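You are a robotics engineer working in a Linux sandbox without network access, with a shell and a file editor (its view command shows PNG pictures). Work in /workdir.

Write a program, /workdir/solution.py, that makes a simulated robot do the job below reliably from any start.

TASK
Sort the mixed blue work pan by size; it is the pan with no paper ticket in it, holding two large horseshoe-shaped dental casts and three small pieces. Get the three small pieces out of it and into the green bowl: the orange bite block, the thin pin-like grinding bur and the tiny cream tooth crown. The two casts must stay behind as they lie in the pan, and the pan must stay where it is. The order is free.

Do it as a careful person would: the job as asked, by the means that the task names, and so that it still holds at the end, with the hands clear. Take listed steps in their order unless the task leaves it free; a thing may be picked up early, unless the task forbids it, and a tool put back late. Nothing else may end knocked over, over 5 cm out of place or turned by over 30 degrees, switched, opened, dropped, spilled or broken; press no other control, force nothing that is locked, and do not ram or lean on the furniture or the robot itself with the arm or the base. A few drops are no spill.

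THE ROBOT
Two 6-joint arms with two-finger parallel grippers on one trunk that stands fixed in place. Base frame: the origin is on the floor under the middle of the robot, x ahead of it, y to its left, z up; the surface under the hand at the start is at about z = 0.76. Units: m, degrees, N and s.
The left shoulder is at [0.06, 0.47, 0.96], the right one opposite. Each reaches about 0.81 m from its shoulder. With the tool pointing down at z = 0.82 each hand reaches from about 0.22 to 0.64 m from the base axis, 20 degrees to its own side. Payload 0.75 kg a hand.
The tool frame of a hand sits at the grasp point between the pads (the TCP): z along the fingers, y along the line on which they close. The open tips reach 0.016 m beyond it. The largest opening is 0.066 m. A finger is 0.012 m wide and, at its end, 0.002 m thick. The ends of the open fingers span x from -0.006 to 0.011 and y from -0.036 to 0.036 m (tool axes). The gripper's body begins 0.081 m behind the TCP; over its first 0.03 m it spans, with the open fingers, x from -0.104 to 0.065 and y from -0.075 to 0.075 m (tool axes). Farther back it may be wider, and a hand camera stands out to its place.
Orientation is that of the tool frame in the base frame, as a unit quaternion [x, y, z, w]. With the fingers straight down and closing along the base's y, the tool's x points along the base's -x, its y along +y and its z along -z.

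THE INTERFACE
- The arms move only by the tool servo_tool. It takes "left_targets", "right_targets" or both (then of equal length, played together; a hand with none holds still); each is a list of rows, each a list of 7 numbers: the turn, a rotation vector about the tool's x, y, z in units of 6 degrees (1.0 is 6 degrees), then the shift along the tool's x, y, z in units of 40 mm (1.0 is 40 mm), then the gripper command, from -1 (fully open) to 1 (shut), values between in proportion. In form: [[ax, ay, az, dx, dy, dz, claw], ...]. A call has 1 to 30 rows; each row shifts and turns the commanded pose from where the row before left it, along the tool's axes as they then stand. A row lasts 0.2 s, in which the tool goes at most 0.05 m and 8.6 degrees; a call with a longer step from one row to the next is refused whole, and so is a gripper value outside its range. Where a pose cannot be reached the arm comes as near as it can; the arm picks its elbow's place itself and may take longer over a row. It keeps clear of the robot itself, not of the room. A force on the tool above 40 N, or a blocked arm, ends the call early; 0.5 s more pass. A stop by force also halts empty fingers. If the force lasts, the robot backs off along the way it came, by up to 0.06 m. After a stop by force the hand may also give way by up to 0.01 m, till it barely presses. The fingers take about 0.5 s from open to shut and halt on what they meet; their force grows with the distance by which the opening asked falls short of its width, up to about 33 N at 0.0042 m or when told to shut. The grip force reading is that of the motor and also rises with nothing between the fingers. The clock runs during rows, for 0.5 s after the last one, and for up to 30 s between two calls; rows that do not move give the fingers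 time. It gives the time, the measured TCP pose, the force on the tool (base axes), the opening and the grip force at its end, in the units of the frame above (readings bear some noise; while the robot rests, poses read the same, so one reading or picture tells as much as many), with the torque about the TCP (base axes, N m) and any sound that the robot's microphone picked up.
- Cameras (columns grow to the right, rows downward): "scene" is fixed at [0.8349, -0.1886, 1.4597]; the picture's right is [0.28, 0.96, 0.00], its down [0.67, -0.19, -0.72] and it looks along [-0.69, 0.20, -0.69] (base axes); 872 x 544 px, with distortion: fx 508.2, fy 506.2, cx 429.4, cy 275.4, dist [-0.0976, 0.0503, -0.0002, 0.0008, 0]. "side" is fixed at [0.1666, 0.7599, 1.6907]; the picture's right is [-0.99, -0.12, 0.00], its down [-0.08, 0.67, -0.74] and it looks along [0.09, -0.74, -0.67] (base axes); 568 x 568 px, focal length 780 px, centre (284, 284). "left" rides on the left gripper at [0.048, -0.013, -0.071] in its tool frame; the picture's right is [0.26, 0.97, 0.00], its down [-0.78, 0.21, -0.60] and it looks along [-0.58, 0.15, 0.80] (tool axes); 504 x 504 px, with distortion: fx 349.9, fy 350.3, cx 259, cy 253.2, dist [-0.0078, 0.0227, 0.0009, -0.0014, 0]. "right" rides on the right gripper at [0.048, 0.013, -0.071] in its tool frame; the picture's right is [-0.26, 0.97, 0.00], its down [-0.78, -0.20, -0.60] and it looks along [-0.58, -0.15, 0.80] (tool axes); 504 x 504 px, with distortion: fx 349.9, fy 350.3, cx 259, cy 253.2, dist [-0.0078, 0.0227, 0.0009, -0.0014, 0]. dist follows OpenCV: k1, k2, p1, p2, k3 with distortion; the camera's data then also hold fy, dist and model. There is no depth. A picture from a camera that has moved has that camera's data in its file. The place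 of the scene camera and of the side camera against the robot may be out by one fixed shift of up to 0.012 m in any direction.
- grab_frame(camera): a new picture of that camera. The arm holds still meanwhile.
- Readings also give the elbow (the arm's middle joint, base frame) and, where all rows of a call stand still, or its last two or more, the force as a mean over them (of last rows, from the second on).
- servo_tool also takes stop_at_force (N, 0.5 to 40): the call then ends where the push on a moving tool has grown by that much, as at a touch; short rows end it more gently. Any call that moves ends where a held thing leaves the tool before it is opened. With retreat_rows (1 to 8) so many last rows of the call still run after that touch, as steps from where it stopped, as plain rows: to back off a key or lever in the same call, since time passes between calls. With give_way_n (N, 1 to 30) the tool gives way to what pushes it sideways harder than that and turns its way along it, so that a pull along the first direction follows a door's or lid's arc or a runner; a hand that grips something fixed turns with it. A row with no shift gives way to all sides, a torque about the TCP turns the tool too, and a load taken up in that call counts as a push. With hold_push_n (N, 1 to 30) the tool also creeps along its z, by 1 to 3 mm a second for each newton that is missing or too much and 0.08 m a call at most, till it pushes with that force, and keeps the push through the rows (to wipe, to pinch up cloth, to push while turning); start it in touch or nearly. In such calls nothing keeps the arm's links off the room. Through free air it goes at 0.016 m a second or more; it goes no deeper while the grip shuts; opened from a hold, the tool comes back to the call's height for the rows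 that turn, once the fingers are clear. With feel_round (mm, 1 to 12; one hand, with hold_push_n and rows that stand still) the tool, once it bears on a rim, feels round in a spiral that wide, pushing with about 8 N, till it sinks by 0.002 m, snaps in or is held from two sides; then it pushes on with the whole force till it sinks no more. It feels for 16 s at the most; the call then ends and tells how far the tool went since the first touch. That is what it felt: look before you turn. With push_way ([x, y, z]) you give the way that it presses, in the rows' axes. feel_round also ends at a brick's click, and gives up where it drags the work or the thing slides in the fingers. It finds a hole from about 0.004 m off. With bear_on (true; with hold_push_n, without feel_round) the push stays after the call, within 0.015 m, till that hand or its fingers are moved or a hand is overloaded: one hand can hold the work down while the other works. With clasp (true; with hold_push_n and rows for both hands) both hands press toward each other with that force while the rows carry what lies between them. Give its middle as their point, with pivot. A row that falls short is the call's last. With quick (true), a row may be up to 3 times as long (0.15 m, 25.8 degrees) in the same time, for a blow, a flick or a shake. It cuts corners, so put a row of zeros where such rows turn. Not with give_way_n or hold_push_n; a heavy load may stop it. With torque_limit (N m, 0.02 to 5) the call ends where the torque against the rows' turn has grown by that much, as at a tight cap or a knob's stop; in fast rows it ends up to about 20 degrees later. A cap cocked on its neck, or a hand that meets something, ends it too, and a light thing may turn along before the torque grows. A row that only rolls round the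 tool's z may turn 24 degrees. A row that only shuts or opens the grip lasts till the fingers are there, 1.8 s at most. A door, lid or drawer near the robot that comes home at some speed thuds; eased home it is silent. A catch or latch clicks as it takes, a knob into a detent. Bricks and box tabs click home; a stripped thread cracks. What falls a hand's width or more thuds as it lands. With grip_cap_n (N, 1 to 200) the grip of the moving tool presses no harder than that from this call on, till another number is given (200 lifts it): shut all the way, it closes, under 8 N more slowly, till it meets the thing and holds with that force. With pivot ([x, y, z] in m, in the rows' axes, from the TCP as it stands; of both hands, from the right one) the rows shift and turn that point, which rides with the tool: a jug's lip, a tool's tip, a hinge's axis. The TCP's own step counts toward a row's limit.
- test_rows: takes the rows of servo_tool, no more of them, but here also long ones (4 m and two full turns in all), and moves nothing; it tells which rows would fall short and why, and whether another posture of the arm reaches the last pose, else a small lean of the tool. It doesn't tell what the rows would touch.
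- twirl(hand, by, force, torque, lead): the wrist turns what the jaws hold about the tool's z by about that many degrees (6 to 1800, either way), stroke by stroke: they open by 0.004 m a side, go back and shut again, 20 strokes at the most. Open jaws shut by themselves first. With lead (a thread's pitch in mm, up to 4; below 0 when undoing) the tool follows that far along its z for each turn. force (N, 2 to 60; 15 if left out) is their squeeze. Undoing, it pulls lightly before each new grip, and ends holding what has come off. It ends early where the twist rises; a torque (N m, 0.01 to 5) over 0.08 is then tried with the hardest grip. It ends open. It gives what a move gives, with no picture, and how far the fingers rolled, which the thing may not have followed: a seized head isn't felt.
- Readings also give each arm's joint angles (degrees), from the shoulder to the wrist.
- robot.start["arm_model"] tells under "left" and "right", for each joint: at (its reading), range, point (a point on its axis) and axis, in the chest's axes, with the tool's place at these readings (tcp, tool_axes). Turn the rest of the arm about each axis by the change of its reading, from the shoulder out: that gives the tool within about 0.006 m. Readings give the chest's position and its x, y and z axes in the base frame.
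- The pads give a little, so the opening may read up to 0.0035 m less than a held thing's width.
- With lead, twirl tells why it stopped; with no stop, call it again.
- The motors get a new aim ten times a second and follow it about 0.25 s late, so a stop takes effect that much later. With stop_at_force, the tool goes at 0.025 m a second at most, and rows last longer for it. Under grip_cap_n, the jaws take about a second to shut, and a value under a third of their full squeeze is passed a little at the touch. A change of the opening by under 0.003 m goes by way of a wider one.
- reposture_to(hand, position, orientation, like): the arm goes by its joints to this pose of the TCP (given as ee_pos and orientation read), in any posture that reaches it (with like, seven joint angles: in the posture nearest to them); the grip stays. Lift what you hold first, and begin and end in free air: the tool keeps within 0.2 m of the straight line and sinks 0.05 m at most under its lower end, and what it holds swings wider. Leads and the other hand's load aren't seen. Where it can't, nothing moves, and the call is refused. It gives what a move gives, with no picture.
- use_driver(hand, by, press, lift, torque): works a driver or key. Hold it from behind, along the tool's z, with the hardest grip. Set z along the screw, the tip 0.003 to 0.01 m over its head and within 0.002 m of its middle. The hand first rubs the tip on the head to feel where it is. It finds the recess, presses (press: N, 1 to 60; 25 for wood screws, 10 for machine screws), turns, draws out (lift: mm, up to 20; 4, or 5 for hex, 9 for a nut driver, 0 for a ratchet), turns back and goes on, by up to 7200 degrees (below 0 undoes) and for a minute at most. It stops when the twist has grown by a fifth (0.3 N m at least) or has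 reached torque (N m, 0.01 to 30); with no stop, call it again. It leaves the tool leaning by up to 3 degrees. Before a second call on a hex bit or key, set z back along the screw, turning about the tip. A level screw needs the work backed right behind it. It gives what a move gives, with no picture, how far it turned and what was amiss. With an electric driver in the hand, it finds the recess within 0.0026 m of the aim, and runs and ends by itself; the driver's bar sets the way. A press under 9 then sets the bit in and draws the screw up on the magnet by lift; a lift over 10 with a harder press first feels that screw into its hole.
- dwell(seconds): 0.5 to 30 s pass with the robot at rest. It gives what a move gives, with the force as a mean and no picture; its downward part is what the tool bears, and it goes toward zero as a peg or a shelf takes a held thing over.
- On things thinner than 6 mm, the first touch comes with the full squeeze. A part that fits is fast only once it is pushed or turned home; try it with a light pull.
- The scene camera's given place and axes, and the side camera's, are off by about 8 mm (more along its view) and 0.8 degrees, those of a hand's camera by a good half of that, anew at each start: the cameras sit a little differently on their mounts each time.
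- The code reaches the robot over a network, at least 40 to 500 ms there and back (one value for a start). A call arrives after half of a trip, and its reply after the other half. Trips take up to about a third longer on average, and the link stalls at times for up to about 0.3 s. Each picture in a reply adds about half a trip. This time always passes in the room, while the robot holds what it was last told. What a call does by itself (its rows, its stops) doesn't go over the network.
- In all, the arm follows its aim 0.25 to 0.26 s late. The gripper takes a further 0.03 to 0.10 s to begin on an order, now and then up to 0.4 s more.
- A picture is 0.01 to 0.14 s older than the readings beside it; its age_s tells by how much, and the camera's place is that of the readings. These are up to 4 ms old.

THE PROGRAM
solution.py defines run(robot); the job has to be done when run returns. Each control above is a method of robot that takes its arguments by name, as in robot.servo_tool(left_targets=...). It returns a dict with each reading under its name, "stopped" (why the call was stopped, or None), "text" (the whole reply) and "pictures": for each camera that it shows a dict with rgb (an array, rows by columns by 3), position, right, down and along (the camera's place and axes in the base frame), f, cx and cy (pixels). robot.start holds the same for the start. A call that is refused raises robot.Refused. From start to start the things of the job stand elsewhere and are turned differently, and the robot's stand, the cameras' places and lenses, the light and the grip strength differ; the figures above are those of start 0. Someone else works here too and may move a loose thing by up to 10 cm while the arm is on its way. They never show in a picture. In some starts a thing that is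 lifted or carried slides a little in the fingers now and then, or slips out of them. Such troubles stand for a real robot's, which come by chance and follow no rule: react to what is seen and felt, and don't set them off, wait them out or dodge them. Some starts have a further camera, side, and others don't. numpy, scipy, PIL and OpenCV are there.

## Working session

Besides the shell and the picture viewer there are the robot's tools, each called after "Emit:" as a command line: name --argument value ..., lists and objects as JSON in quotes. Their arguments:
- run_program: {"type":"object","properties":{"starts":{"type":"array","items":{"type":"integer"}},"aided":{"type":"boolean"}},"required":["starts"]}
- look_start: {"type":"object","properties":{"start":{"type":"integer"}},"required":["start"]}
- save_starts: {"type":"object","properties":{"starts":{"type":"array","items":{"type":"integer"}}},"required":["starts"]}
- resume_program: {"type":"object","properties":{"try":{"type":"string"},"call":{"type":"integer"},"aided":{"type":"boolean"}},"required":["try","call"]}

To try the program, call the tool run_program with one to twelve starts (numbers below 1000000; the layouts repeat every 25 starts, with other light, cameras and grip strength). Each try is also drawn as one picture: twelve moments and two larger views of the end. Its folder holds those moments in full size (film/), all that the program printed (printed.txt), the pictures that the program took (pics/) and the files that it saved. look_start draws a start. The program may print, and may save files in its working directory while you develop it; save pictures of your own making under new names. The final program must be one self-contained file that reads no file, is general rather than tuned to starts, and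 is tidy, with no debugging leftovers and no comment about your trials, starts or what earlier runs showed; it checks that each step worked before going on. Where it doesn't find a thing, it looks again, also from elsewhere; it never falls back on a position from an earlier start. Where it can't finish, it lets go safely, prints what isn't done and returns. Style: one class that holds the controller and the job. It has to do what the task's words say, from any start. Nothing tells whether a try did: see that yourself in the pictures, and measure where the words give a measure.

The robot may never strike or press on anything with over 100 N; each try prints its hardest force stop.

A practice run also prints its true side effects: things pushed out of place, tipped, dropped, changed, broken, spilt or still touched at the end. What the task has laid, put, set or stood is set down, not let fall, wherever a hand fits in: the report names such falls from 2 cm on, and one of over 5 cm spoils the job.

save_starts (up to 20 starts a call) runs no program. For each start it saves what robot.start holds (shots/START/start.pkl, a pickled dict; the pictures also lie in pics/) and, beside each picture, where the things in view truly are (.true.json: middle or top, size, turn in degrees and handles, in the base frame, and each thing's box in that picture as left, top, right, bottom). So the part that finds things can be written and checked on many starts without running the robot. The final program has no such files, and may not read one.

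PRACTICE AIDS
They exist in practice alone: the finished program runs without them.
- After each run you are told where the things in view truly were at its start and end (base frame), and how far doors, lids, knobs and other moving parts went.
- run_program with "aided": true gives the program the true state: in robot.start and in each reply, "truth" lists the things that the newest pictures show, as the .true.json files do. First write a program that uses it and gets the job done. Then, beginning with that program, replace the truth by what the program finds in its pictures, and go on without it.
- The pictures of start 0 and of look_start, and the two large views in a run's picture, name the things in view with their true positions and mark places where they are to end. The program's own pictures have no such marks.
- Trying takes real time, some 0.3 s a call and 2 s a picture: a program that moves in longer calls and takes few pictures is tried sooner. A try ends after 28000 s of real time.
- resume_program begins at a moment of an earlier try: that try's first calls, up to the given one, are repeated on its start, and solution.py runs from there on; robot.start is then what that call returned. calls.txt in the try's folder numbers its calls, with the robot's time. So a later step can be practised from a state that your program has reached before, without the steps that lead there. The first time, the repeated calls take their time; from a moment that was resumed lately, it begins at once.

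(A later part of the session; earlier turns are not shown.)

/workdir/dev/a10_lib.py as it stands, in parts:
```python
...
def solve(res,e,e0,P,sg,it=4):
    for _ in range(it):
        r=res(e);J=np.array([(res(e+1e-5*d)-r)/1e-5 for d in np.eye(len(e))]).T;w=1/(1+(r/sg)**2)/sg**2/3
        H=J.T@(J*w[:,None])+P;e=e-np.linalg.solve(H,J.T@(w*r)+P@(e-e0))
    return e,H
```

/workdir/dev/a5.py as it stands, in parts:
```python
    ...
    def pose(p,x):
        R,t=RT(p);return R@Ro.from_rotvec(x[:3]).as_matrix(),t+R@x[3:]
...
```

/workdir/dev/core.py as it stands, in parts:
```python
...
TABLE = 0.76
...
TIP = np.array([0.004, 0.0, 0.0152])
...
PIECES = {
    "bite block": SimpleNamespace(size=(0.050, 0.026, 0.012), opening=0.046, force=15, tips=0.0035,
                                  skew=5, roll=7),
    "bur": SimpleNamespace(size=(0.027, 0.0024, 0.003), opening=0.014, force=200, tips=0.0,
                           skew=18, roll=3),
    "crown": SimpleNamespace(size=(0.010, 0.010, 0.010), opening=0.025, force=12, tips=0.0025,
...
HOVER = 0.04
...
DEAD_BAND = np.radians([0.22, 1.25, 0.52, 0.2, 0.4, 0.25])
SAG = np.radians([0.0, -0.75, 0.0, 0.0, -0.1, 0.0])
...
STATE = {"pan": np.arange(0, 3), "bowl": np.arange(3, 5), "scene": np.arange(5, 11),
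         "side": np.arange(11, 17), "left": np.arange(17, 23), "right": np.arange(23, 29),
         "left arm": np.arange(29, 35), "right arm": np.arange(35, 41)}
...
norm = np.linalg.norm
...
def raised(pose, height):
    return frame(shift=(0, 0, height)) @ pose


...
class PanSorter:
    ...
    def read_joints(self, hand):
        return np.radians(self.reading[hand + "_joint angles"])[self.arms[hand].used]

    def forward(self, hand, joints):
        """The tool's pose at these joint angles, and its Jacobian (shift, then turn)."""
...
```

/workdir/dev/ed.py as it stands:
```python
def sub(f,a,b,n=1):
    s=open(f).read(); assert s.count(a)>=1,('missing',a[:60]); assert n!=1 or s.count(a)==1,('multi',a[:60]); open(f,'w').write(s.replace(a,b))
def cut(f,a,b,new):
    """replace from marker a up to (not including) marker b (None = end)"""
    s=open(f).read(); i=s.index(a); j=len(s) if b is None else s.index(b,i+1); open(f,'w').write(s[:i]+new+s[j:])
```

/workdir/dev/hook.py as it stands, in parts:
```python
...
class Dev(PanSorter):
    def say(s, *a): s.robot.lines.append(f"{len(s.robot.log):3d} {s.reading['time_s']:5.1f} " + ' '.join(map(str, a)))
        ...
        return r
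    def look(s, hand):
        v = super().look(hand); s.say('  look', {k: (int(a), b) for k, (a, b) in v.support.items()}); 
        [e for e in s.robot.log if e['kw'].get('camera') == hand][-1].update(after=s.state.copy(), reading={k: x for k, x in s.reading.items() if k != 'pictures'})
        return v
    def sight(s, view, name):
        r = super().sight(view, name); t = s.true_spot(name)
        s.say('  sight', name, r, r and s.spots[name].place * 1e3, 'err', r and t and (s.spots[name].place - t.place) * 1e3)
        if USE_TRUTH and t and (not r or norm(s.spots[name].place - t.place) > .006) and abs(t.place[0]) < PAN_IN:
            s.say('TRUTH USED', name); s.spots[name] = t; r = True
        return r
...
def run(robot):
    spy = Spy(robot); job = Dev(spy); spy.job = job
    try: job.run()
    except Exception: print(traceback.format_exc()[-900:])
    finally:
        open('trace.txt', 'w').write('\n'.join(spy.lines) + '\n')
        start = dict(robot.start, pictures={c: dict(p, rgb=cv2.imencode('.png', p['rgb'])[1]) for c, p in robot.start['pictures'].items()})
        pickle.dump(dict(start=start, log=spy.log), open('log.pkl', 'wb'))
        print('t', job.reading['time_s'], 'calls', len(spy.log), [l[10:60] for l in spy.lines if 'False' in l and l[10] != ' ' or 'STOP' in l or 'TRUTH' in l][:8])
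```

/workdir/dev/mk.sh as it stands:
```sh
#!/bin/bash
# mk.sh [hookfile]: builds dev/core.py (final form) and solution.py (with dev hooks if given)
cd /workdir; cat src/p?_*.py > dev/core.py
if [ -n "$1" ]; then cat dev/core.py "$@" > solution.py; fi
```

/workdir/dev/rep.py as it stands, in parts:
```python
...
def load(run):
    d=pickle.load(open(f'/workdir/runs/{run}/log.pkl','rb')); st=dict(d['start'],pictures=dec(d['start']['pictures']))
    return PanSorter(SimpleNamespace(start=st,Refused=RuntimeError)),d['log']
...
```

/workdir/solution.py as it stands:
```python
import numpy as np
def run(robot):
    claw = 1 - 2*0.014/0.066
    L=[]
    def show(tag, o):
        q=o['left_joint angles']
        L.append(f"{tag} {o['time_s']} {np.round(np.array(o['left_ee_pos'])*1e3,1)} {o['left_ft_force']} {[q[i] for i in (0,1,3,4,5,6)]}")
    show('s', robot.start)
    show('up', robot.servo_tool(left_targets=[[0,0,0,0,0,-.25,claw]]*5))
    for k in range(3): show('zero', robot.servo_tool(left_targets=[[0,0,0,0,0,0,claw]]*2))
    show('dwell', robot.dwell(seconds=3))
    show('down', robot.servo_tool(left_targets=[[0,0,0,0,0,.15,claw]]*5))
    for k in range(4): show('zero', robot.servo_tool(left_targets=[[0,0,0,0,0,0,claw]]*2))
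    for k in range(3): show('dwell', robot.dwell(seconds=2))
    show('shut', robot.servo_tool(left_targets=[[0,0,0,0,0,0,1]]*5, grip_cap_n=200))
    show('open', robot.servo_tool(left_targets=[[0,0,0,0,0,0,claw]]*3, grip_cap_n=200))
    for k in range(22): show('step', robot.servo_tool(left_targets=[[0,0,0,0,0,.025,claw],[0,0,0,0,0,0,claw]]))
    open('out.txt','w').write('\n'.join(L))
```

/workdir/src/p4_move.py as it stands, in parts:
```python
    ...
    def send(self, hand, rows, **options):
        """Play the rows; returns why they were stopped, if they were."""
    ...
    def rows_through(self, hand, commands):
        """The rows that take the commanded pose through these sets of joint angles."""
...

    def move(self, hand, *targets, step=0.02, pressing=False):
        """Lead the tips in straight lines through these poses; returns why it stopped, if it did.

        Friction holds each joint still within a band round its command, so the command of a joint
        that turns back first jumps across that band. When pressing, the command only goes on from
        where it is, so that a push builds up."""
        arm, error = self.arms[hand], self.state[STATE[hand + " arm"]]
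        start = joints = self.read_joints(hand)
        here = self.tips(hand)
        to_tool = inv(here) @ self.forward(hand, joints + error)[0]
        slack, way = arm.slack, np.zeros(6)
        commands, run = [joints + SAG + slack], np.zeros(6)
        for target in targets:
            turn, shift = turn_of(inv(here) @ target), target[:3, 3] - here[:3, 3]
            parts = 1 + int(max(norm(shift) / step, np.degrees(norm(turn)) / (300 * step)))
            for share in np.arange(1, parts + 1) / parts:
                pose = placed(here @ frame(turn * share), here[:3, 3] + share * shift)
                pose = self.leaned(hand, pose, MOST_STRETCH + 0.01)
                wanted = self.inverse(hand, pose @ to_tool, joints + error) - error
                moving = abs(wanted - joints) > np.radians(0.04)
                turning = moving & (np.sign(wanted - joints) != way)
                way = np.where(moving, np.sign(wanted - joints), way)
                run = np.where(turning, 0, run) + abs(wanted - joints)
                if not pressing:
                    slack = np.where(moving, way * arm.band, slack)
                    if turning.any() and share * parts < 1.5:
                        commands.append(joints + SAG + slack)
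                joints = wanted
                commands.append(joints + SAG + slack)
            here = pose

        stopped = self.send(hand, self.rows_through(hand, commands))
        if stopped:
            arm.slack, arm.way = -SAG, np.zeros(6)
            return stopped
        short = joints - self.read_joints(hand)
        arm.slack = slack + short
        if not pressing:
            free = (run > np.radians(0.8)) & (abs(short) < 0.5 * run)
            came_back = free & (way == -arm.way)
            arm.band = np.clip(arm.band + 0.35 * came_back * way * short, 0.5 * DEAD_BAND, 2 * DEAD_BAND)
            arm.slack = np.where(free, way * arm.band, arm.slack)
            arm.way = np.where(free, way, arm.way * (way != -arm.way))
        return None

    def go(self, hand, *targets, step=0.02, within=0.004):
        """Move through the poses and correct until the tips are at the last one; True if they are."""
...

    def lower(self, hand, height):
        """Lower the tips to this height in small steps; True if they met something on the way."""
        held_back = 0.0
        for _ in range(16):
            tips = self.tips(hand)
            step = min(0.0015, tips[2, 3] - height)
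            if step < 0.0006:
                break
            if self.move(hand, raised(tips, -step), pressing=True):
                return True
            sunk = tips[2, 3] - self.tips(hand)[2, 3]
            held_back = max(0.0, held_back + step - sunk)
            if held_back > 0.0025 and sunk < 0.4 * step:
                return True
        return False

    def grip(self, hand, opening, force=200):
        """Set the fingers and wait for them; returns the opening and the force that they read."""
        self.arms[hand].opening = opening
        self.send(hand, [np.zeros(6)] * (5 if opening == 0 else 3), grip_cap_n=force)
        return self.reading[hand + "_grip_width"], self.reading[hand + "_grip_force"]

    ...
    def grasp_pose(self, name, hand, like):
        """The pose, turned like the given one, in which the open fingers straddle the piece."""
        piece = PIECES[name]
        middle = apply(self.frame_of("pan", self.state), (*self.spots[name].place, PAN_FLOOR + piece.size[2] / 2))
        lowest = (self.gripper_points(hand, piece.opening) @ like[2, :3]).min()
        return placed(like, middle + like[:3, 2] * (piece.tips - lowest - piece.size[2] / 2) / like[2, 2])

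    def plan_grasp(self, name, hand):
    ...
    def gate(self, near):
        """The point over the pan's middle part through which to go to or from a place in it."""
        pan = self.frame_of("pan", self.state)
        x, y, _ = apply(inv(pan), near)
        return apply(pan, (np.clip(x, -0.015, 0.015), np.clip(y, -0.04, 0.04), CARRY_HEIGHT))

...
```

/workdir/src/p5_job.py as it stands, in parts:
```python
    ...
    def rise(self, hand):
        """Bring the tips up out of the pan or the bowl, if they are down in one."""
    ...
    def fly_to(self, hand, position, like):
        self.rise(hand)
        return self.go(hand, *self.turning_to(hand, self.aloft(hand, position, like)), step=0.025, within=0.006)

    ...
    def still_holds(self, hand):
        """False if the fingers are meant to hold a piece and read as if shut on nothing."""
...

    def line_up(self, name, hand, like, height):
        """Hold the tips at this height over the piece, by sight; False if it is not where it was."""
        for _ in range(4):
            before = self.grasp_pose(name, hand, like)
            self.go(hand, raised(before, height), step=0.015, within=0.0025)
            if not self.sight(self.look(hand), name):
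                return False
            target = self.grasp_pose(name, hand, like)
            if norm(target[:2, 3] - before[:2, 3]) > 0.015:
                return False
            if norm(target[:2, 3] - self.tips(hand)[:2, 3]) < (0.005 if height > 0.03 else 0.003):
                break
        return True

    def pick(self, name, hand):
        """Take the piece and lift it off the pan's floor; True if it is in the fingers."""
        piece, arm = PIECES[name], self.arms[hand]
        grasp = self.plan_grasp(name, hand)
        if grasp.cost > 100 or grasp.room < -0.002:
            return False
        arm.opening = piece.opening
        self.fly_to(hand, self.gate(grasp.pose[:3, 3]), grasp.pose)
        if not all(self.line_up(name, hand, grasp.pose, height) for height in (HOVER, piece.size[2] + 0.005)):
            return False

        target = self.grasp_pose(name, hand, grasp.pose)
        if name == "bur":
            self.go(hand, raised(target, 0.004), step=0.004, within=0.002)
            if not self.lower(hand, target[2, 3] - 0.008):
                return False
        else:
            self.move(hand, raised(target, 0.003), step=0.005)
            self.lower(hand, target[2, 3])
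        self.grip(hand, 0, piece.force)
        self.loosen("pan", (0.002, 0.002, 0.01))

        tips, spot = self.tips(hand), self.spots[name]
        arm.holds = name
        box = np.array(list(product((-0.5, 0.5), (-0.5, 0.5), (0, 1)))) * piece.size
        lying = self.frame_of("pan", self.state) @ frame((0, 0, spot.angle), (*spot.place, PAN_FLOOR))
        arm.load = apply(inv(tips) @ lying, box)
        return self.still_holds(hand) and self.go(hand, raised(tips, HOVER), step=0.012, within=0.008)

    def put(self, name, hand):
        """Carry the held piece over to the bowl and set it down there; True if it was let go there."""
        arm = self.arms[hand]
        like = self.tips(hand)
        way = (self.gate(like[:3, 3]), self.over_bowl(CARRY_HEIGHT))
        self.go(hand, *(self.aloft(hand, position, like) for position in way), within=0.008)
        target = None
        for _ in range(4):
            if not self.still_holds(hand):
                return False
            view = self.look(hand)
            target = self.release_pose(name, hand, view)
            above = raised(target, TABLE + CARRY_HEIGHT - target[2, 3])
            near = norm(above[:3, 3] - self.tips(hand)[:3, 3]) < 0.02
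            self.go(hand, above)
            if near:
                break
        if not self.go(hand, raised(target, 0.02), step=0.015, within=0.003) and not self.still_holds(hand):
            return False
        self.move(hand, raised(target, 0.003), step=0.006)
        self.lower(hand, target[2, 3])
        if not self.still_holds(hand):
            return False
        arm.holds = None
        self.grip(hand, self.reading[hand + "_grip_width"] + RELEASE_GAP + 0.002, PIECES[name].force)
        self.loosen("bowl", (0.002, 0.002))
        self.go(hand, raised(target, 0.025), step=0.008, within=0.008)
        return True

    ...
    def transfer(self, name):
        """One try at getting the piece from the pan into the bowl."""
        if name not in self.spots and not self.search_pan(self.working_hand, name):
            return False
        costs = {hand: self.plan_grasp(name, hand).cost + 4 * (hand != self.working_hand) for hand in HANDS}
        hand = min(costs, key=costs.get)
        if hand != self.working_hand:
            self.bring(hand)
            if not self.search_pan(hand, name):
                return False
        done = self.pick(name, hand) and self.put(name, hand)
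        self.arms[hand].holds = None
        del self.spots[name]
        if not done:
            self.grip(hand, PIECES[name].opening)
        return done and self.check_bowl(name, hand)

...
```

View /workdir/dev/m1.png

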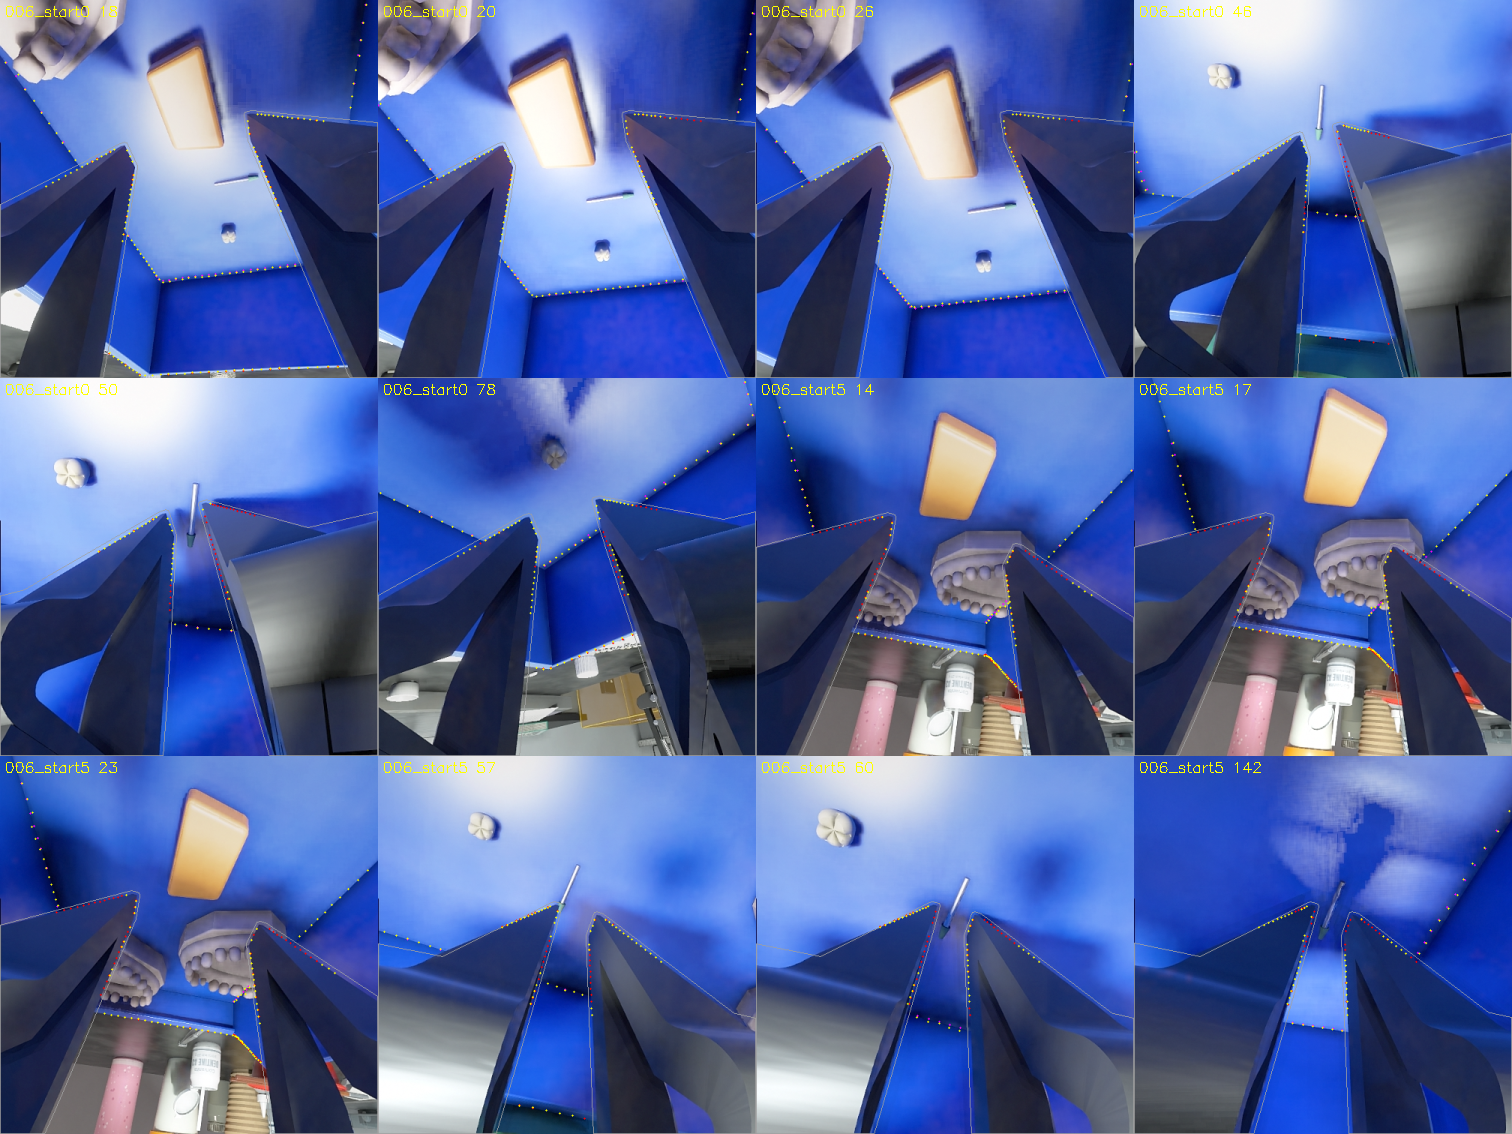

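```bash
cd /workdir; for r in 0 2 4; do grep -E "pick/lower|LOWER.*True" runs/006_start$r/trace.txt | awk '{print $1,$6,$(NF-5),$(NF-4),$(NF-3),$(NF-2)}' | tr '\n' ';' ; echo; done; for r in 0 2 4 5; do grep -E "line_up" runs/006_start$r/trace.txt | sed 's/.*F \[\(.*\)\].*/\1/' | awk '{printf "%s ",$3}'; echo; done
```

```text
56 z7.1 [ 8 11 3];57 z5.3 F [-18 -24 2];58 z5.2 F [-13 -16 3];59 z3.8 F [-13 -16 3];60 z2.5 F [-17 -21 4];61 z2.4 F [-18 -22 7];61 -> 119.5 LOWER right 0.7559050099328973;85 z10.0 [ 5 5 5];86 z5.1 F [-13 -14 4];
19 z10.3 F [-7 -4 5];20 z9.4 F [-5 -2 6];21 z7.2 F [-6 -3 6];22 z6.1 F [-6 -3 6];48 z5.0 F [-1 -1 6];49 z3.8 [ 1 0 6];50 z3.4 F [-1 0 8];51 z3.3 F [-2 -2 12];51 -> 89.4 LOWER right 0.7554357787137382;74 z7.4 [ 3 1 6];75 z4.9 [ 0 1 4];
20 z8.6 [ 3 -3 6];21 z7.6 [ 2 -3 6];51 z6.9 [ 9 -10 -3];52 z6.0 [ 16 -18 -2];53 z5.3 [ 8 -8 -2];54 z5.6 [ 14 -14 -2];54 -> 103.2 LOWER left 0.7554357787137382;79 z8.4 [ 3 -4 6];80 z6.6 [ 0 -2 6];81 z4.8 F [-5 4 5];
6 -2 -4 -4 -2 6 2 1 -2 -2 -4 0 4 4 -6 -6 -5 -7 -5 0 5 -6 3 3 
6 7 5 4 6 4 4 -6 6 
1 -3 6 2 6 1 -1 -1 -4 6 -6 -9 -7 -9 -5 0 7 4 3 
1 3 2 -4 -7 -6 -4 -5 6 2 -2 0 0 -1 -2 0 -1 -1 -1 2 6 5 2 -7 3 -9 -8 -4 3 1 -8 2 -9 3 -9 2 -9 1 -8 0 1 3 4 -7 2 1 2 2 1 3 2 -7 5 1 5 
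```

```bash
cd /workdir; cat > /tmp/e2.py <<'EOF'
import sys; sys.path.insert(0,'dev')
from ed import *
cut('src/p4_move.py','    def lower(','    def grip(','''    def creep(self, hand, sideways, down, pressing=True):
        """A small, exact step: the shoulder takes the tips down, the wrist takes them sideways and
        the other joints rest in the middle of their bands. While pressing, what the shoulder has
        fallen short of earlier steps adds up to a push."""
        arm, joints = self.arms[hand], self.read_joints(hand)
        tool, jacobian = self.forward(hand, joints + self.state[STATE[hand + " arm"]])
        effect = jacobian[:3] + np.cross(jacobian[3:].T, tool[:3, :3] @ TIP).T
        change = np.zeros(6)
        change[1] = -down / effect[2, 1]
        change[3:5] = np.linalg.solve(effect[:2, 3:5], sideways - effect[:2, 1] * change[1])
        slack = np.clip(change / np.radians(0.15), -1, 1) * arm.band
        slack[1] = max(arm.slack[1], 0.85 * arm.band[1]) if pressing else 0.7 * arm.band[1]
        commands = [joints + SAG + arm.slack, joints + SAG + slack, joints + change + SAG + slack]
        stopped = self.send(hand, self.rows_through(hand, commands))
        arm.slack = -SAG if stopped else slack + joints + change - self.read_joints(hand)
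        arm.way = np.zeros(6)
        return stopped

    def lower(self, hand, target, beyond=0.0):
        """Creep down to the target, or that much beyond it; True if the tips met something first."""
        held_back, free_force = 0.0, None
        for count in range(30):
            tips = self.tips(hand)[:3, 3]
            sideways, height = target[:2, 3] - tips[:2], tips[2] - target[2, 3]
            step = min(max(0.6 * (height - 0.002), 0.0015), height + beyond)
            if count < 2 and norm(sideways) > 0.0015 + 0.15 * height:
                step = 0.0
            elif step < 0.0007:
                return False
            if self.creep(hand, sideways * (held_back < 0.0015), step, pressing=count > 0):
                return True
            sunk, force = tips[2] - self.tips(hand)[2, 3], self.reading[hand + "_ft_force"][2]
            held_back = max(0.0, held_back + step - sunk)
            if sunk > 0.0007 or free_force is None:
                held_back, free_force = min(held_back, 0.001), max(force, 3.0)
            elif held_back > 0.007 or (held_back > 0.002 and force > free_force + 3):
                self.creep(hand, np.zeros(2), 0.0, pressing=False)
                return True
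        return False

''')
sub('src/p4_move.py','def move(self, hand, *targets, step=0.02, pressing=False):','def move(self, hand, *targets, step=0.02):')
sub('src/p4_move.py','''that turns back first jumps across that band. When pressing, the command only goes on from
        where it is, so that a push builds up."""''','''that turns back first jumps across that band, whose width is learnt on the way."""''')
sub('src/p4_move.py','''                if not pressing:
                    slack = np.where(moving, way * arm.band, slack)
                    if turning.any() and share * parts < 1.5:
                        commands.append(joints + SAG + slack)
''','''                slack = np.where(moving, way * arm.band, slack)
                if turning.any() and share * parts < 1.5:
                    commands.append(joints + SAG + slack)
''')
cut('src/p4_move.py','        arm.slack = slack + short\n','    def go(','''        free = (run > np.radians(0.8)) & (abs(short) < 0.5 * run)
        came_back = free & (way == -arm.way)
        arm.band = np.clip(arm.band + 0.35 * came_back * way * short, 0.5 * DEAD_BAND, 2 * DEAD_BAND)
        arm.slack = np.where(free, way * arm.band, slack + short)
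        arm.way = np.where(free, way, arm.way * (way != -arm.way))
        return None

''')
sub('src/p4_move.py','        start = joints = self.read_joints(hand)','        joints = self.read_joints(hand)')
cut('src/p5_job.py','    def line_up(','        self.grip(hand, 0, piece.force)','''    def line_up(self, name, hand, like):
        """Bring the open fingers down to just over the piece, by sight; False if it is not there."""
        for height in (HOVER, PIECES[name].size[2] + 0.007):
            for _ in range(3):
                target = raised(self.grasp_pose(name, hand, like), height)
                if height == HOVER or norm(target[:2, 3] - self.tips(hand)[:2, 3]) > 0.007:
                    self.go(hand, target, step=0.015, within=0.005)
                elif self.lower(hand, target):
                    return False
                if not self.sight(self.look(hand), name):
                    return False
                off = norm(self.grasp_pose(name, hand, like)[:2, 3] - self.tips(hand)[:2, 3])
                if off < 0.007:
                    break
                if off > 0.02:
                    return False
        return off < 0.007

    def pick(self, name, hand):
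        """Take the piece and lift it off the pan's floor; True if it is in the fingers."""
        piece, arm = PIECES[name], self.arms[hand]
        grasp = self.plan_grasp(name, hand)
        if grasp.cost > 100 or grasp.room < -0.002:
            return False
        arm.opening = piece.opening
        self.fly_to(hand, self.gate(grasp.pose[:3, 3]), grasp.pose)
        if not self.line_up(name, hand, grasp.pose):
            return False

        target = self.grasp_pose(name, hand, grasp.pose)
        touched = self.lower(hand, target, 0.008 if name == "bur" else 0.0)
        if self.tips(hand)[2, 3] > target[2, 3] + 0.005 or (name == "bur" and not touched):
            return False
''')
sub('src/p5_job.py','''        if not self.go(hand, raised(target, 0.02), step=0.015, within=0.003) and not self.still_holds(hand):
            return False
        self.move(hand, raised(target, 0.003), step=0.006)
        self.lower(hand, target[2, 3])
''','''        if not self.go(hand, raised(target, 0.015), step=0.015, within=0.005) and not self.still_holds(hand):
            return False
        self.lower(hand, target)
''')
sub('src/p5_job.py','''        if not done:
            self.grip(hand, PIECES[name].opening)
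''','''        if not done:
            self.rise(hand)
''')
sub('dev/hook.py','''    def look(s, hand):''','''    def creep(s, hand, sideways, down, pressing=True):
        t0 = s.tips(hand); r = super().creep(hand, sideways, down, pressing); t = s.tips(hand)
        s.say('  cr', hand[0], 'z%.1f' % ((t[2, 3] - TABLE) * 1e3), 'ask', np.r_[sideways, -down] * 1e3, 'got', (t[:3, 3] - t0[:3, 3]) * 1e3, 'F', np.round(s.reading[hand + '_ft_force']).astype(int), 'w', s.reading[hand + '_grip_width'])
        return r
    def look(s, hand):''')
sub('dev/hook.py',"""[l[10:60] for l in spy.lines if 'False' in l and l[10] != ' ' or 'STOP' in l or 'TRUTH' in l][:8]""","""[l[10:50] for l in spy.lines if 'False' in l and l[10] != ' ' and 'LOWER' not in l or 'STOP' in l or 'TRUTH' in l or 'SOUND' in l][:8]""")
EOF
python /tmp/e2.py; dev/mk.sh dev/hook.py; python -c "import solution"
```

```text
(no output)
```

Emit:
run_program --starts '[5,3,10]' --aided true

```text
start 5: the program ran to its end; ended at 176 s after 116 calls; force stops 0; side effects: none; picture: runs/009_start5/film.png
truly, at the start (base frame, m): bite block middle [0.456, -0.01, 0.769], turned -90.0 degrees; green mixing bowl middle [0.312, 0.03, 0.803], turned -90.0 degrees; grinding bur middle [0.442, 0.045, 0.764], turned -90.0 degrees; porcelain crown middle [0.455, 0.09, 0.768], turned -90.0 degrees; dental cast middle [0.425, -0.129, 0.777], turned 61.0 degrees; dental cast middle [0.489, -0.075, 0.777], turned -79.0 degrees; blue work pan middle [0.455, -0.01, 0.797], turned 0.0 degrees; lamp head middle [0.473, 0.19, 1.257], turned to -0.0 degrees (shut 0.0, open 35.0); lamp button middle [0.457, 0.15, 1.302], slid to -0.0 (shut 0.0, open 0.003); paper tissue middle [0.595, -0.092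, 0.768]; blue spatula middle [0.608, -0.105, 0.771], turned 26.0 degrees; paper tissue middle [0.62, -0.107, 0.769]; glass slab middle [0.622, -0.098, 0.763], turned -97.0 degrees; locking tweezers leaf middle [0.518, -0.305, 0.768], turned to 4.5 degrees (shut 0.0, open 4.0); stirring stick middle [0.64, -0.237, 0.82], turned -1.0 degrees; syringe plunger middle [0.518, 0.185, 0.767], slid to -0.0 (shut 0.0, open 0.045)
truly, at the end (base frame, m): bite block middle [0.312, 0.035, 0.772], turned -88.0 degrees; green mixing bowl middle [0.312, 0.03, 0.803], turned -90.0 degrees; grinding bur middle [0.32, 0.043, 0.78], turned 128.0 degrees; porcelain crown middle [0.313, 0.028, 0.782], turned -89.0 degrees; dental cast middle [0.425, -0.13, 0.777], turned 61.0 degrees; dental cast middle [0.49, -0.077, 0.777], turned -79.0 degrees; pink flask lid middle [0.438, -0.593, 0.975], turned -90.0 degrees; powder jar lid middle [0.538, -0.394, 0.84], turned to 128.0 degrees (shut 0.0, open 170.0); pink flask middle [0.438, -0.593, 0.866], turned -90.0 degrees; tweezers slide lock middle [0.517, -0.364, 0.765], slid to 0.0 (shut 0.0, open 0.08); locking tweezers leaf middle [0.518, -0.305, 0.768], turned to 4.5 degrees (shut 0.0, open 4.0); locking tweezers middle [0.514, -0.302, 0.761], turned 89.0 degrees; syringe cap middle [0.514, 0.314, 0.767], turned 92.0 degrees; glaze syringe middle [0.516, 0.263, 0.767], turned 92.0 degrees; powder spoon middle [0.558, -0.374, 0.819], turned -81.0 degrees; porcelain powder jar middle [0.556, -0.36, 0.79], turned -160.0 degrees
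truly, parts that move: lamp head turns from 0 (shut) to 35 (open) degrees: -0 at the start, -0 to -0 on the way, -0 at the end; lamp button slides from 0 (shut) to 3 (open) mm: -0 at the start, -0 to -0 on the way, -0 at the end; locking tweezers leaf turns from 0 (shut) to 4 (open) degrees: 4.5 at the start, 4.5 to 4.5 on the way, 4.5 at the end; syringe plunger slides from 0 (shut) to 45 (open) mm: -0 at the start, -0 to -0 on the way, -0 at the end; ceramic-tipped tweezers leaf turns from 0 (shut) to 4 (open) degrees: 4.5 at the start, 4.5 to 4.5 on the way, 4.5 at the end; powder jar lid turns from 0 (shut) to 170 (open) degrees: 128 at the start, 128 to 128 on the way, 128 at the end; tweezers slide lock slides from 0 (shut) to 80 (open) mm: 0 at the start, 0 to 0 on the way, 0 at the end
All three pieces are in the bowl.
t 176.4 calls 116 ['TRUTH USED bur']

start 3: the program ran to its end; ended at 198 s after 121 calls; force stops 0; side effects: none; picture: runs/009_start3/film.png
truly, at the start (base frame, m): bite block middle [0.456, -0.06, 0.769], turned -90.0 degrees; green mixing bowl middle [0.312, -0.02, 0.803], turned -90.0 degrees; grinding bur middle [0.442, -0.005, 0.764], turned -90.0 degrees; porcelain crown middle [0.455, 0.04, 0.768], turned -90.0 degrees; dental cast middle [0.425, -0.179, 0.777], turned 61.0 degrees; dental cast middle [0.489, -0.125, 0.777], turned -79.0 degrees; lamp head middle [0.473, 0.14, 1.257], turned to -0.0 degrees (shut 0.0, open 35.0); lamp button middle [0.457, 0.1, 1.302], slid to -0.0 (shut 0.0, open 0.003); blue work pan middle [0.455, -0.06, 0.797], turned 0.0 degrees; locking tweezers leaf middle [0.518, -0.355, 0.768], turned to 4.5 degrees (shut 0.0, open 4.0); blue spatula middle [0.608, -0.155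, 0.771], turned 26.0 degrees; locking tweezers middle [0.514, -0.352, 0.761], turned 89.0 degrees; paper tissue middle [0.595, -0.142, 0.768]; stirring stick middle [0.64, -0.287, 0.82], turned -1.0 degrees; stirring stick middle [0.64, -0.299, 0.819], turned 2.0 degrees; powder jar lid middle [0.538, -0.444, 0.84], turned to 128.0 degrees (shut 0.0, open 170.0)
truly, at the end (base frame, m): bite block middle [0.311, -0.02, 0.77], turned -93.0 degrees; green mixing bowl middle [0.312, -0.02, 0.803], turned -90.0 degrees; grinding bur middle [0.319, -0.016, 0.778], turned -135.0 degrees; porcelain crown middle [0.31, -0.027, 0.781], turned -100.0 degrees; dental cast middle [0.425, -0.177, 0.777], turned 61.0 degrees; dental cast middle [0.489, -0.124, 0.777], turned -79.0 degrees; locking tweezers leaf middle [0.518, -0.355, 0.768], turned to 4.5 degrees (shut 0.0, open 4.0); syringe cap middle [0.514, 0.264, 0.767], turned 92.0 degrees; locking tweezers middle [0.514, -0.352, 0.761], turned 89.0 degrees; powder jar lid middle [0.538, -0.444, 0.84], turned to 128.0 degrees (shut 0.0, open 170.0); tweezers slide lock middle [0.517, -0.414, 0.765], slid to 0.0 (shut 0.0, open 0.08); stone die middle [0.533, 0.4, 0.773], turned -70.0 degrees; glaze syringe middle [0.516, 0.213, 0.767], turned 92.0 degrees; powder spoon middle [0.558, -0.424, 0.819], turned -81.0 degrees; porcelain powder jar middle [0.556, -0.41, 0.79], turned -160.0 degrees; ceramic-tipped tweezers leaf middle [0.535, 0.212, 0.767], turned to 4.5 degrees (shut 0.0, open 4.0)
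truly, parts that move: lamp head turns from 0 (shut) to 35 (open) degrees: -0 at the start, -0 to -0 on the way, -0 at the end; lamp button slides from 0 (shut) to 3 (open) mm: -0 at the start, -0 to -0 on the way, -0 at the end; locking tweezers leaf turns from 0 (shut) to 4 (open) degrees: 4.5 at the start, 4.5 to 4.5 on the way, 4.5 at the end; powder jar lid turns from 0 (shut) to 170 (open) degrees: 128 at the start, 128 to 128 on the way, 128 at the end; syringe plunger slides from 0 (shut) to 45 (open) mm: -0 at the start, -0 to -0 on the way, -0 at the end; ceramic-tipped tweezers leaf turns from 0 (shut) to 4 (open) degrees: 4.5 at the start, 4.5 to 4.5 on the way, 4.5 at the end; tweezers slide lock slides from 0 (shut) to 80 (open) mm: 0 at the start, 0 to 0 on the way, 0 at the end
All three pieces are in the bowl.
t 198.4 calls 121 ['TRUTH USED bite block', 'TRUTH USED bur']

start 10: the program ran to its end; ended at 197 s after 125 calls; force stops 0; side effects: none; picture: runs/009_start10/film.png
truly, at the start (base frame, m): bite block middle [0.456, -0.01, 0.769], turned -90.0 degrees; green mixing bowl middle [0.312, 0.03, 0.803], turned -90.0 degrees; grinding bur middle [0.442, 0.045, 0.764], turned -90.0 degrees; porcelain crown middle [0.455, 0.09, 0.768], turned -90.0 degrees; dental cast middle [0.425, -0.129, 0.777], turned 61.0 degrees; dental cast middle [0.489, -0.075, 0.777], turned -79.0 degrees; lamp head middle [0.473, 0.19, 1.257], turned to -0.0 degrees (shut 0.0, open 35.0); lamp button middle [0.457, 0.15, 1.302], slid to -0.0 (shut 0.0, open 0.003); blue work pan middle [0.455, -0.01, 0.797], turned 0.0 degrees; paper tissue middle [0.595, -0.092, 0.768]; blue spatula middle [0.608, -0.105, 0.771], turned 26.0 degrees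; lid middle [0.559, 0.222, 0.82], turned -115.0 degrees; paper tissue middle [0.62, -0.107, 0.769]; locking tweezers leaf middle [0.518, -0.305, 0.768], turned to 4.5 degrees (shut 0.0, open 4.0); glass slab middle [0.622, -0.098, 0.763], turned -97.0 degrees; syringe plunger middle [0.518, 0.185, 0.767], slid to -0.0 (shut 0.0, open 0.045)
truly, at the end (base frame, m): bite block middle [0.32, 0.033, 0.77], turned -82.0 degrees; green mixing bowl middle [0.319, 0.03, 0.803], turned -88.0 degrees; grinding bur middle [0.318, 0.047, 0.777], turned 102.0 degrees; porcelain crown middle [0.332, 0.024, 0.781], turned -83.0 degrees; dental cast middle [0.428, -0.123, 0.777], turned 59.0 degrees; dental cast middle [0.494, -0.072, 0.777], turned -81.0 degrees; pink flask lid middle [0.438, -0.593, 0.975], turned -90.0 degrees; powder jar lid middle [0.538, -0.394, 0.84], turned to 128.0 degrees (shut 0.0, open 170.0); pink flask middle [0.438, -0.593, 0.866], turned -90.0 degrees; syringe cap middle [0.514, 0.314, 0.767], turned 92.0 degrees; tweezers slide lock middle [0.517, -0.364, 0.765], slid to 0.0 (shut 0.0, open 0.08); locking tweezers leaf middle [0.518, -0.305, 0.768], turned to 4.5 degrees (shut 0.0, open 4.0); locking tweezers middle [0.514, -0.302, 0.761], turned 89.0 degrees; glaze syringe middle [0.516, 0.263, 0.767], turned 92.0 degrees; powder spoon middle [0.558, -0.374, 0.819], turned -81.0 degrees; ceramic-tipped tweezers leaf middle [0.535, 0.262, 0.767], turned to 4.5 degrees (shut 0.0, open 4.0)
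truly, parts that move: lamp head turns from 0 (shut) to 35 (open) degrees: -0 at the start, -0 to -0 on the way, -0 at the end; lamp button slides from 0 (shut) to 3 (open) mm: -0 at the start, -0 to -0 on the way, -0 at the end; locking tweezers leaf turns from 0 (shut) to 4 (open) degrees: 4.5 at the start, 4.5 to 4.5 on the way, 4.5 at the end; syringe plunger slides from 0 (shut) to 45 (open) mm: -0 at the start, -0 to -0 on the way, -0 at the end; ceramic-tipped tweezers leaf turns from 0 (shut) to 4 (open) degrees: 4.5 at the start, 4.5 to 4.5 on the way, 4.5 at the end; powder jar lid turns from 0 (shut) to 170 (open) degrees: 128 at the start, 128 to 128 on the way, 128 at the end; tweezers slide lock slides from 0 (shut) to 80 (open) mm: 0 at the start, 0 to 0 on the way, 0 at the end
All three pieces are in the bowl.
t 196.7 calls 125 ['TRUTH USED bur']
```

```bash
cd /workdir; cat > dev/h2.py <<'EOF'
import pickle,sys,numpy as np
for run in sys.argv[1:]:
    d=pickle.load(open(f'/workdir/runs/{run}/log.pkl','rb')); last={}; out=[]
    for i,e in enumerate([dict(o=d['start'],stack=[],call='start',holds={})]+d['log']):
        for t in e['o'].get('truth') or []:
            n={'blue work pan':'pan','green mixing bowl':'bowl','bite block':'block','grinding bur':'bur','porcelain crown':'crown'}.get(t['name'])
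            if n:
                c=np.array(t['centre']); p=last.get(n); held=[h for h in e['holds'].values() if h]
                if p is None or (held and n in held[0]): last[n]=c
                elif np.linalg.norm(c-p)>(.0015 if n in('pan','bowl') else .009):
                    out.append(f"{i} {'/'.join(x for x in e['stack'][3:] if x not in ('send','move','go'))} {n} {np.round((c-p)*1e3).astype(int)}"); last[n]=c
    print(run,out)
EOF
python dev/h2.py 009_start5 009_start3 009_start10; sed -n '/CHECK_BOWL bite/,/PUT bur/p' runs/009_start10/trace.txt | cut -c1-130
```

```text
009_start5 ['38 transfer/put/grip block [  1   1 -12]', '69 transfer/pick/grip bur [  2 -10   1]']
009_start3 ['38 transfer/put/grip block [  0  -1 -12]', '61 transfer/pick/grip pan [0 2 0]', '70 transfer/put/grip bur [ 11  -5 -11]']
009_start10 ['39 transfer/put/grip block [  0   4 -16]', '61 transfer/pick/grip pan [0 4 0]', '79 transfer/put/grip bur [-1  6 -7]', '117 transfer/put/lower/creep/creep bowl [3 1 1]', '118 transfer/put/lower/creep/creep bowl [4 0 0]', '118 transfer/put/lower/creep/creep pan [4 0 0]', '119 transfer/put/grip bowl [3 0 1]', '119 transfer/put/grip crown [  2  -1 -14]', '119 transfer/put/grip pan [4 2 0]', '120 transfer/put bowl [-3 -1 -2]']
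 43  71.6 CHECK_BOWL bite block left -> True
 43  71.6   plan bur left [ 178.0    0.0    0.0] cost 3.0 room 18 st 0.934
 43  71.6   plan bur right [-158.0   20.0   -3.0] cost 20.3 room -1 st 0.934
 43  71.6   plan bur left [ 178.0    0.0    0.0] cost 3.0 room 18 st 0.934
 44  75.2   mv l pick/fly_to/rise/go z106.2 err [ 0.6 -0.1  1.2] rot0.2 F [ 0  1 -9] w 0.0142
 45  78.9   mv l pick/fly_to/go z111.3 err [ 0.3 -1.8  6.3] rot0.9 F [-16  19  -3] w 0.0142
 46  80.2   mv l pick/fly_to/go z106.4 err [-1.9 -2.4  1.4] rot0.3 F [-12  15  -2] w 0.0142
 47  82.2   mv l pick/line_up/go z45.3 err [ 0.5  1.3  2.3] rot0.3 F [-14  14   1] w 0.0142
 48  82.2   look {'pan': (0, 0), 'bowl': (0, 0)}
 48  82.2   sight bur True [-11.4  54.1] err [ 1.6 -0.9]
 49  84.0   cr l z27.0 ask [  0.4  -1.5 -18.2] got [ -1.5  -2.9 -18.3] F [-14  15   3] w 0.0142
 50  85.3   cr l z20.5 ask [ 1.9  1.4 -7.2] got [ 2.7 -0.1 -6.5] F [ 5 -5  5] w 0.0142
 51  86.5   cr l z13.6 ask [-0.8  1.5 -3.3] got [-2.2  1.9 -6.9] F [-9 10  3] w 0.0142
 51  86.5 LOWER left -> False
 52  86.5   look {'pan': (0, 0), 'bowl': (0, 0)}
 52  86.5   sight bur False False err False
 52  86.5 TRUTH USED bur
 53  88.4   cr l z8.6 ask [-0.2  0.4 -5.1] got [ 0.7 -1.5 -5.0] F [ 1 -1  6] w 0.0142
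 54  89.7   cr l z6.6 ask [-0.8  1.9 -2.1] got [-0.0  1.0 -1.9] F [-3  4  2] w 0.0142
 55  90.9   cr l z5.7 ask [-0.8  0.9 -1.5] got [-1.2 -0.2 -1.0] F [ 2  0  5] w 0.0142
 56  92.1   cr l z4.0 ask [ 0.4  1.1 -1.5] got [ 0.0  1.0 -1.7] F [ 1 -2  4] w 0.0142
 57  93.4   cr l z2.2 ask [ 0.4  0.2 -1.5] got [ 0.6 -0.9 -1.8] F [-2  3  6] w 0.0141
 58  94.6   cr l z2.1 ask [-0.2  1.0 -1.5] got [ 0.0 -0.1 -0.1] F [-6  7  8] w 0.0141
 59  95.9   cr l z2.2 ask [-0.0  0.0 -1.5] got [ 0.2 -0.3  0.0] F [-15  18  11] w 0.0141
 60  97.1   cr l z2.1 ask [ 0.0  0.0 -0.0] got [ 0.5 -0.6 -0.0] F [  9 -10   8] w 0.0141
 60  97.1 LOWER left 0.008 -> True
 61  99.0 GRIP left -> (0.0009, 33.2)
 62 100.8   mv l pick/go z33.2 err [-0.7  1.3 -8.9] rot0.7 F [ 2 -1 -8] w 0.0009
 63 102.1   mv l pick/go z37.7 err [-2.8  2.7 -4.4] rot1.1 F [ 4 -4 -7] w 0.0009
 63 102.1 PICK bur left -> True
 64 105.5   mv l put/go z108.4 err [-3.6  1.9  3.4] rot0.5 F [ 10 -18  -2] w 0.0009
 65 105.5   look {'pan': (0, 0), 'bowl': (21, 21)}
 66 108.1   mv l put/go z111.9 err [ 7.0 -1.6  6.9] rot0.8 F [-6 10 -1] w 0.0009
 67 109.4   mv l put/go z106.2 err [ 2.2 -2.7  1.2] rot0.8 F [ 4 -6  4] w 0.0009
 68 111.5   mv l put/go z39.0 err [ 2.0 -4.4  2.5] rot1.1 F [ 3 -4  6] w 0.0009
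 69 112.7   mv l put/go z36.1 err [-0.3  0.9 -0.4] rot0.7 F [-3  4  4] w 0.0009
 70 114.0   cr l z31.2 ask [ 0.3 -0.9 -7.6] got [ 0.0 -0.9 -4.9] F [-8 15  4] w 0.0009
 71 115.2   cr l z27.4 ask [ 0.3  0.0 -4.7] got [ 0.6  0.1 -3.9] F [-7 10  4] w 0.0009
 72 116.5   cr l z26.6 ask [-0.4 -0.1 -2.4] got [ 0.6 -0.7 -0.7] F [-5  7  4] w 0.0009
 73 117.7   cr l z25.5 ask [-1.0  0.6 -1.9] got [ 0.1  1.1 -1.1] F [-6  8  2] w 0.0009
 74 118.9   cr l z23.9 ask [-1.1 -0.5 -1.5] got [ 0.1 -0.1 -1.6] F [-9 17  2] w 0.0009
 75 120.2   cr l z24.0 ask [-1.2 -0.4 -1.5] got [-0.1 -0.1  0.1] F [-6 10  1] w 0.0009
 76 121.4   cr l z23.5 ask [-0.0 -0.0 -1.5] got [ 0.0  0.0 -0.5] F [-6  9  3] w 0.0009
 77 122.7   cr l z23.5 ask [-0.0 -0.0 -1.5] got [ 0.1 -0.1 -0.0] F [-5 10  3] w 0.0009
 78 123.9   cr l z20.7 ask [-0.0 -0.0 -1.5] got [-0.3  0.9 -2.8] F [-7 12  2] w 0.0009
 78 123.9 LOWER left -> False
 79 125.2 GRIP left 0.0129 -> (0.0129, 0.0)
 80 127.0   mv l put/go z41.7 err [-0.5  3.2 -4.8] rot1.3 F [  6 -11  -6] w 0.0129
 80 127.0 PUT bur left -> True
```

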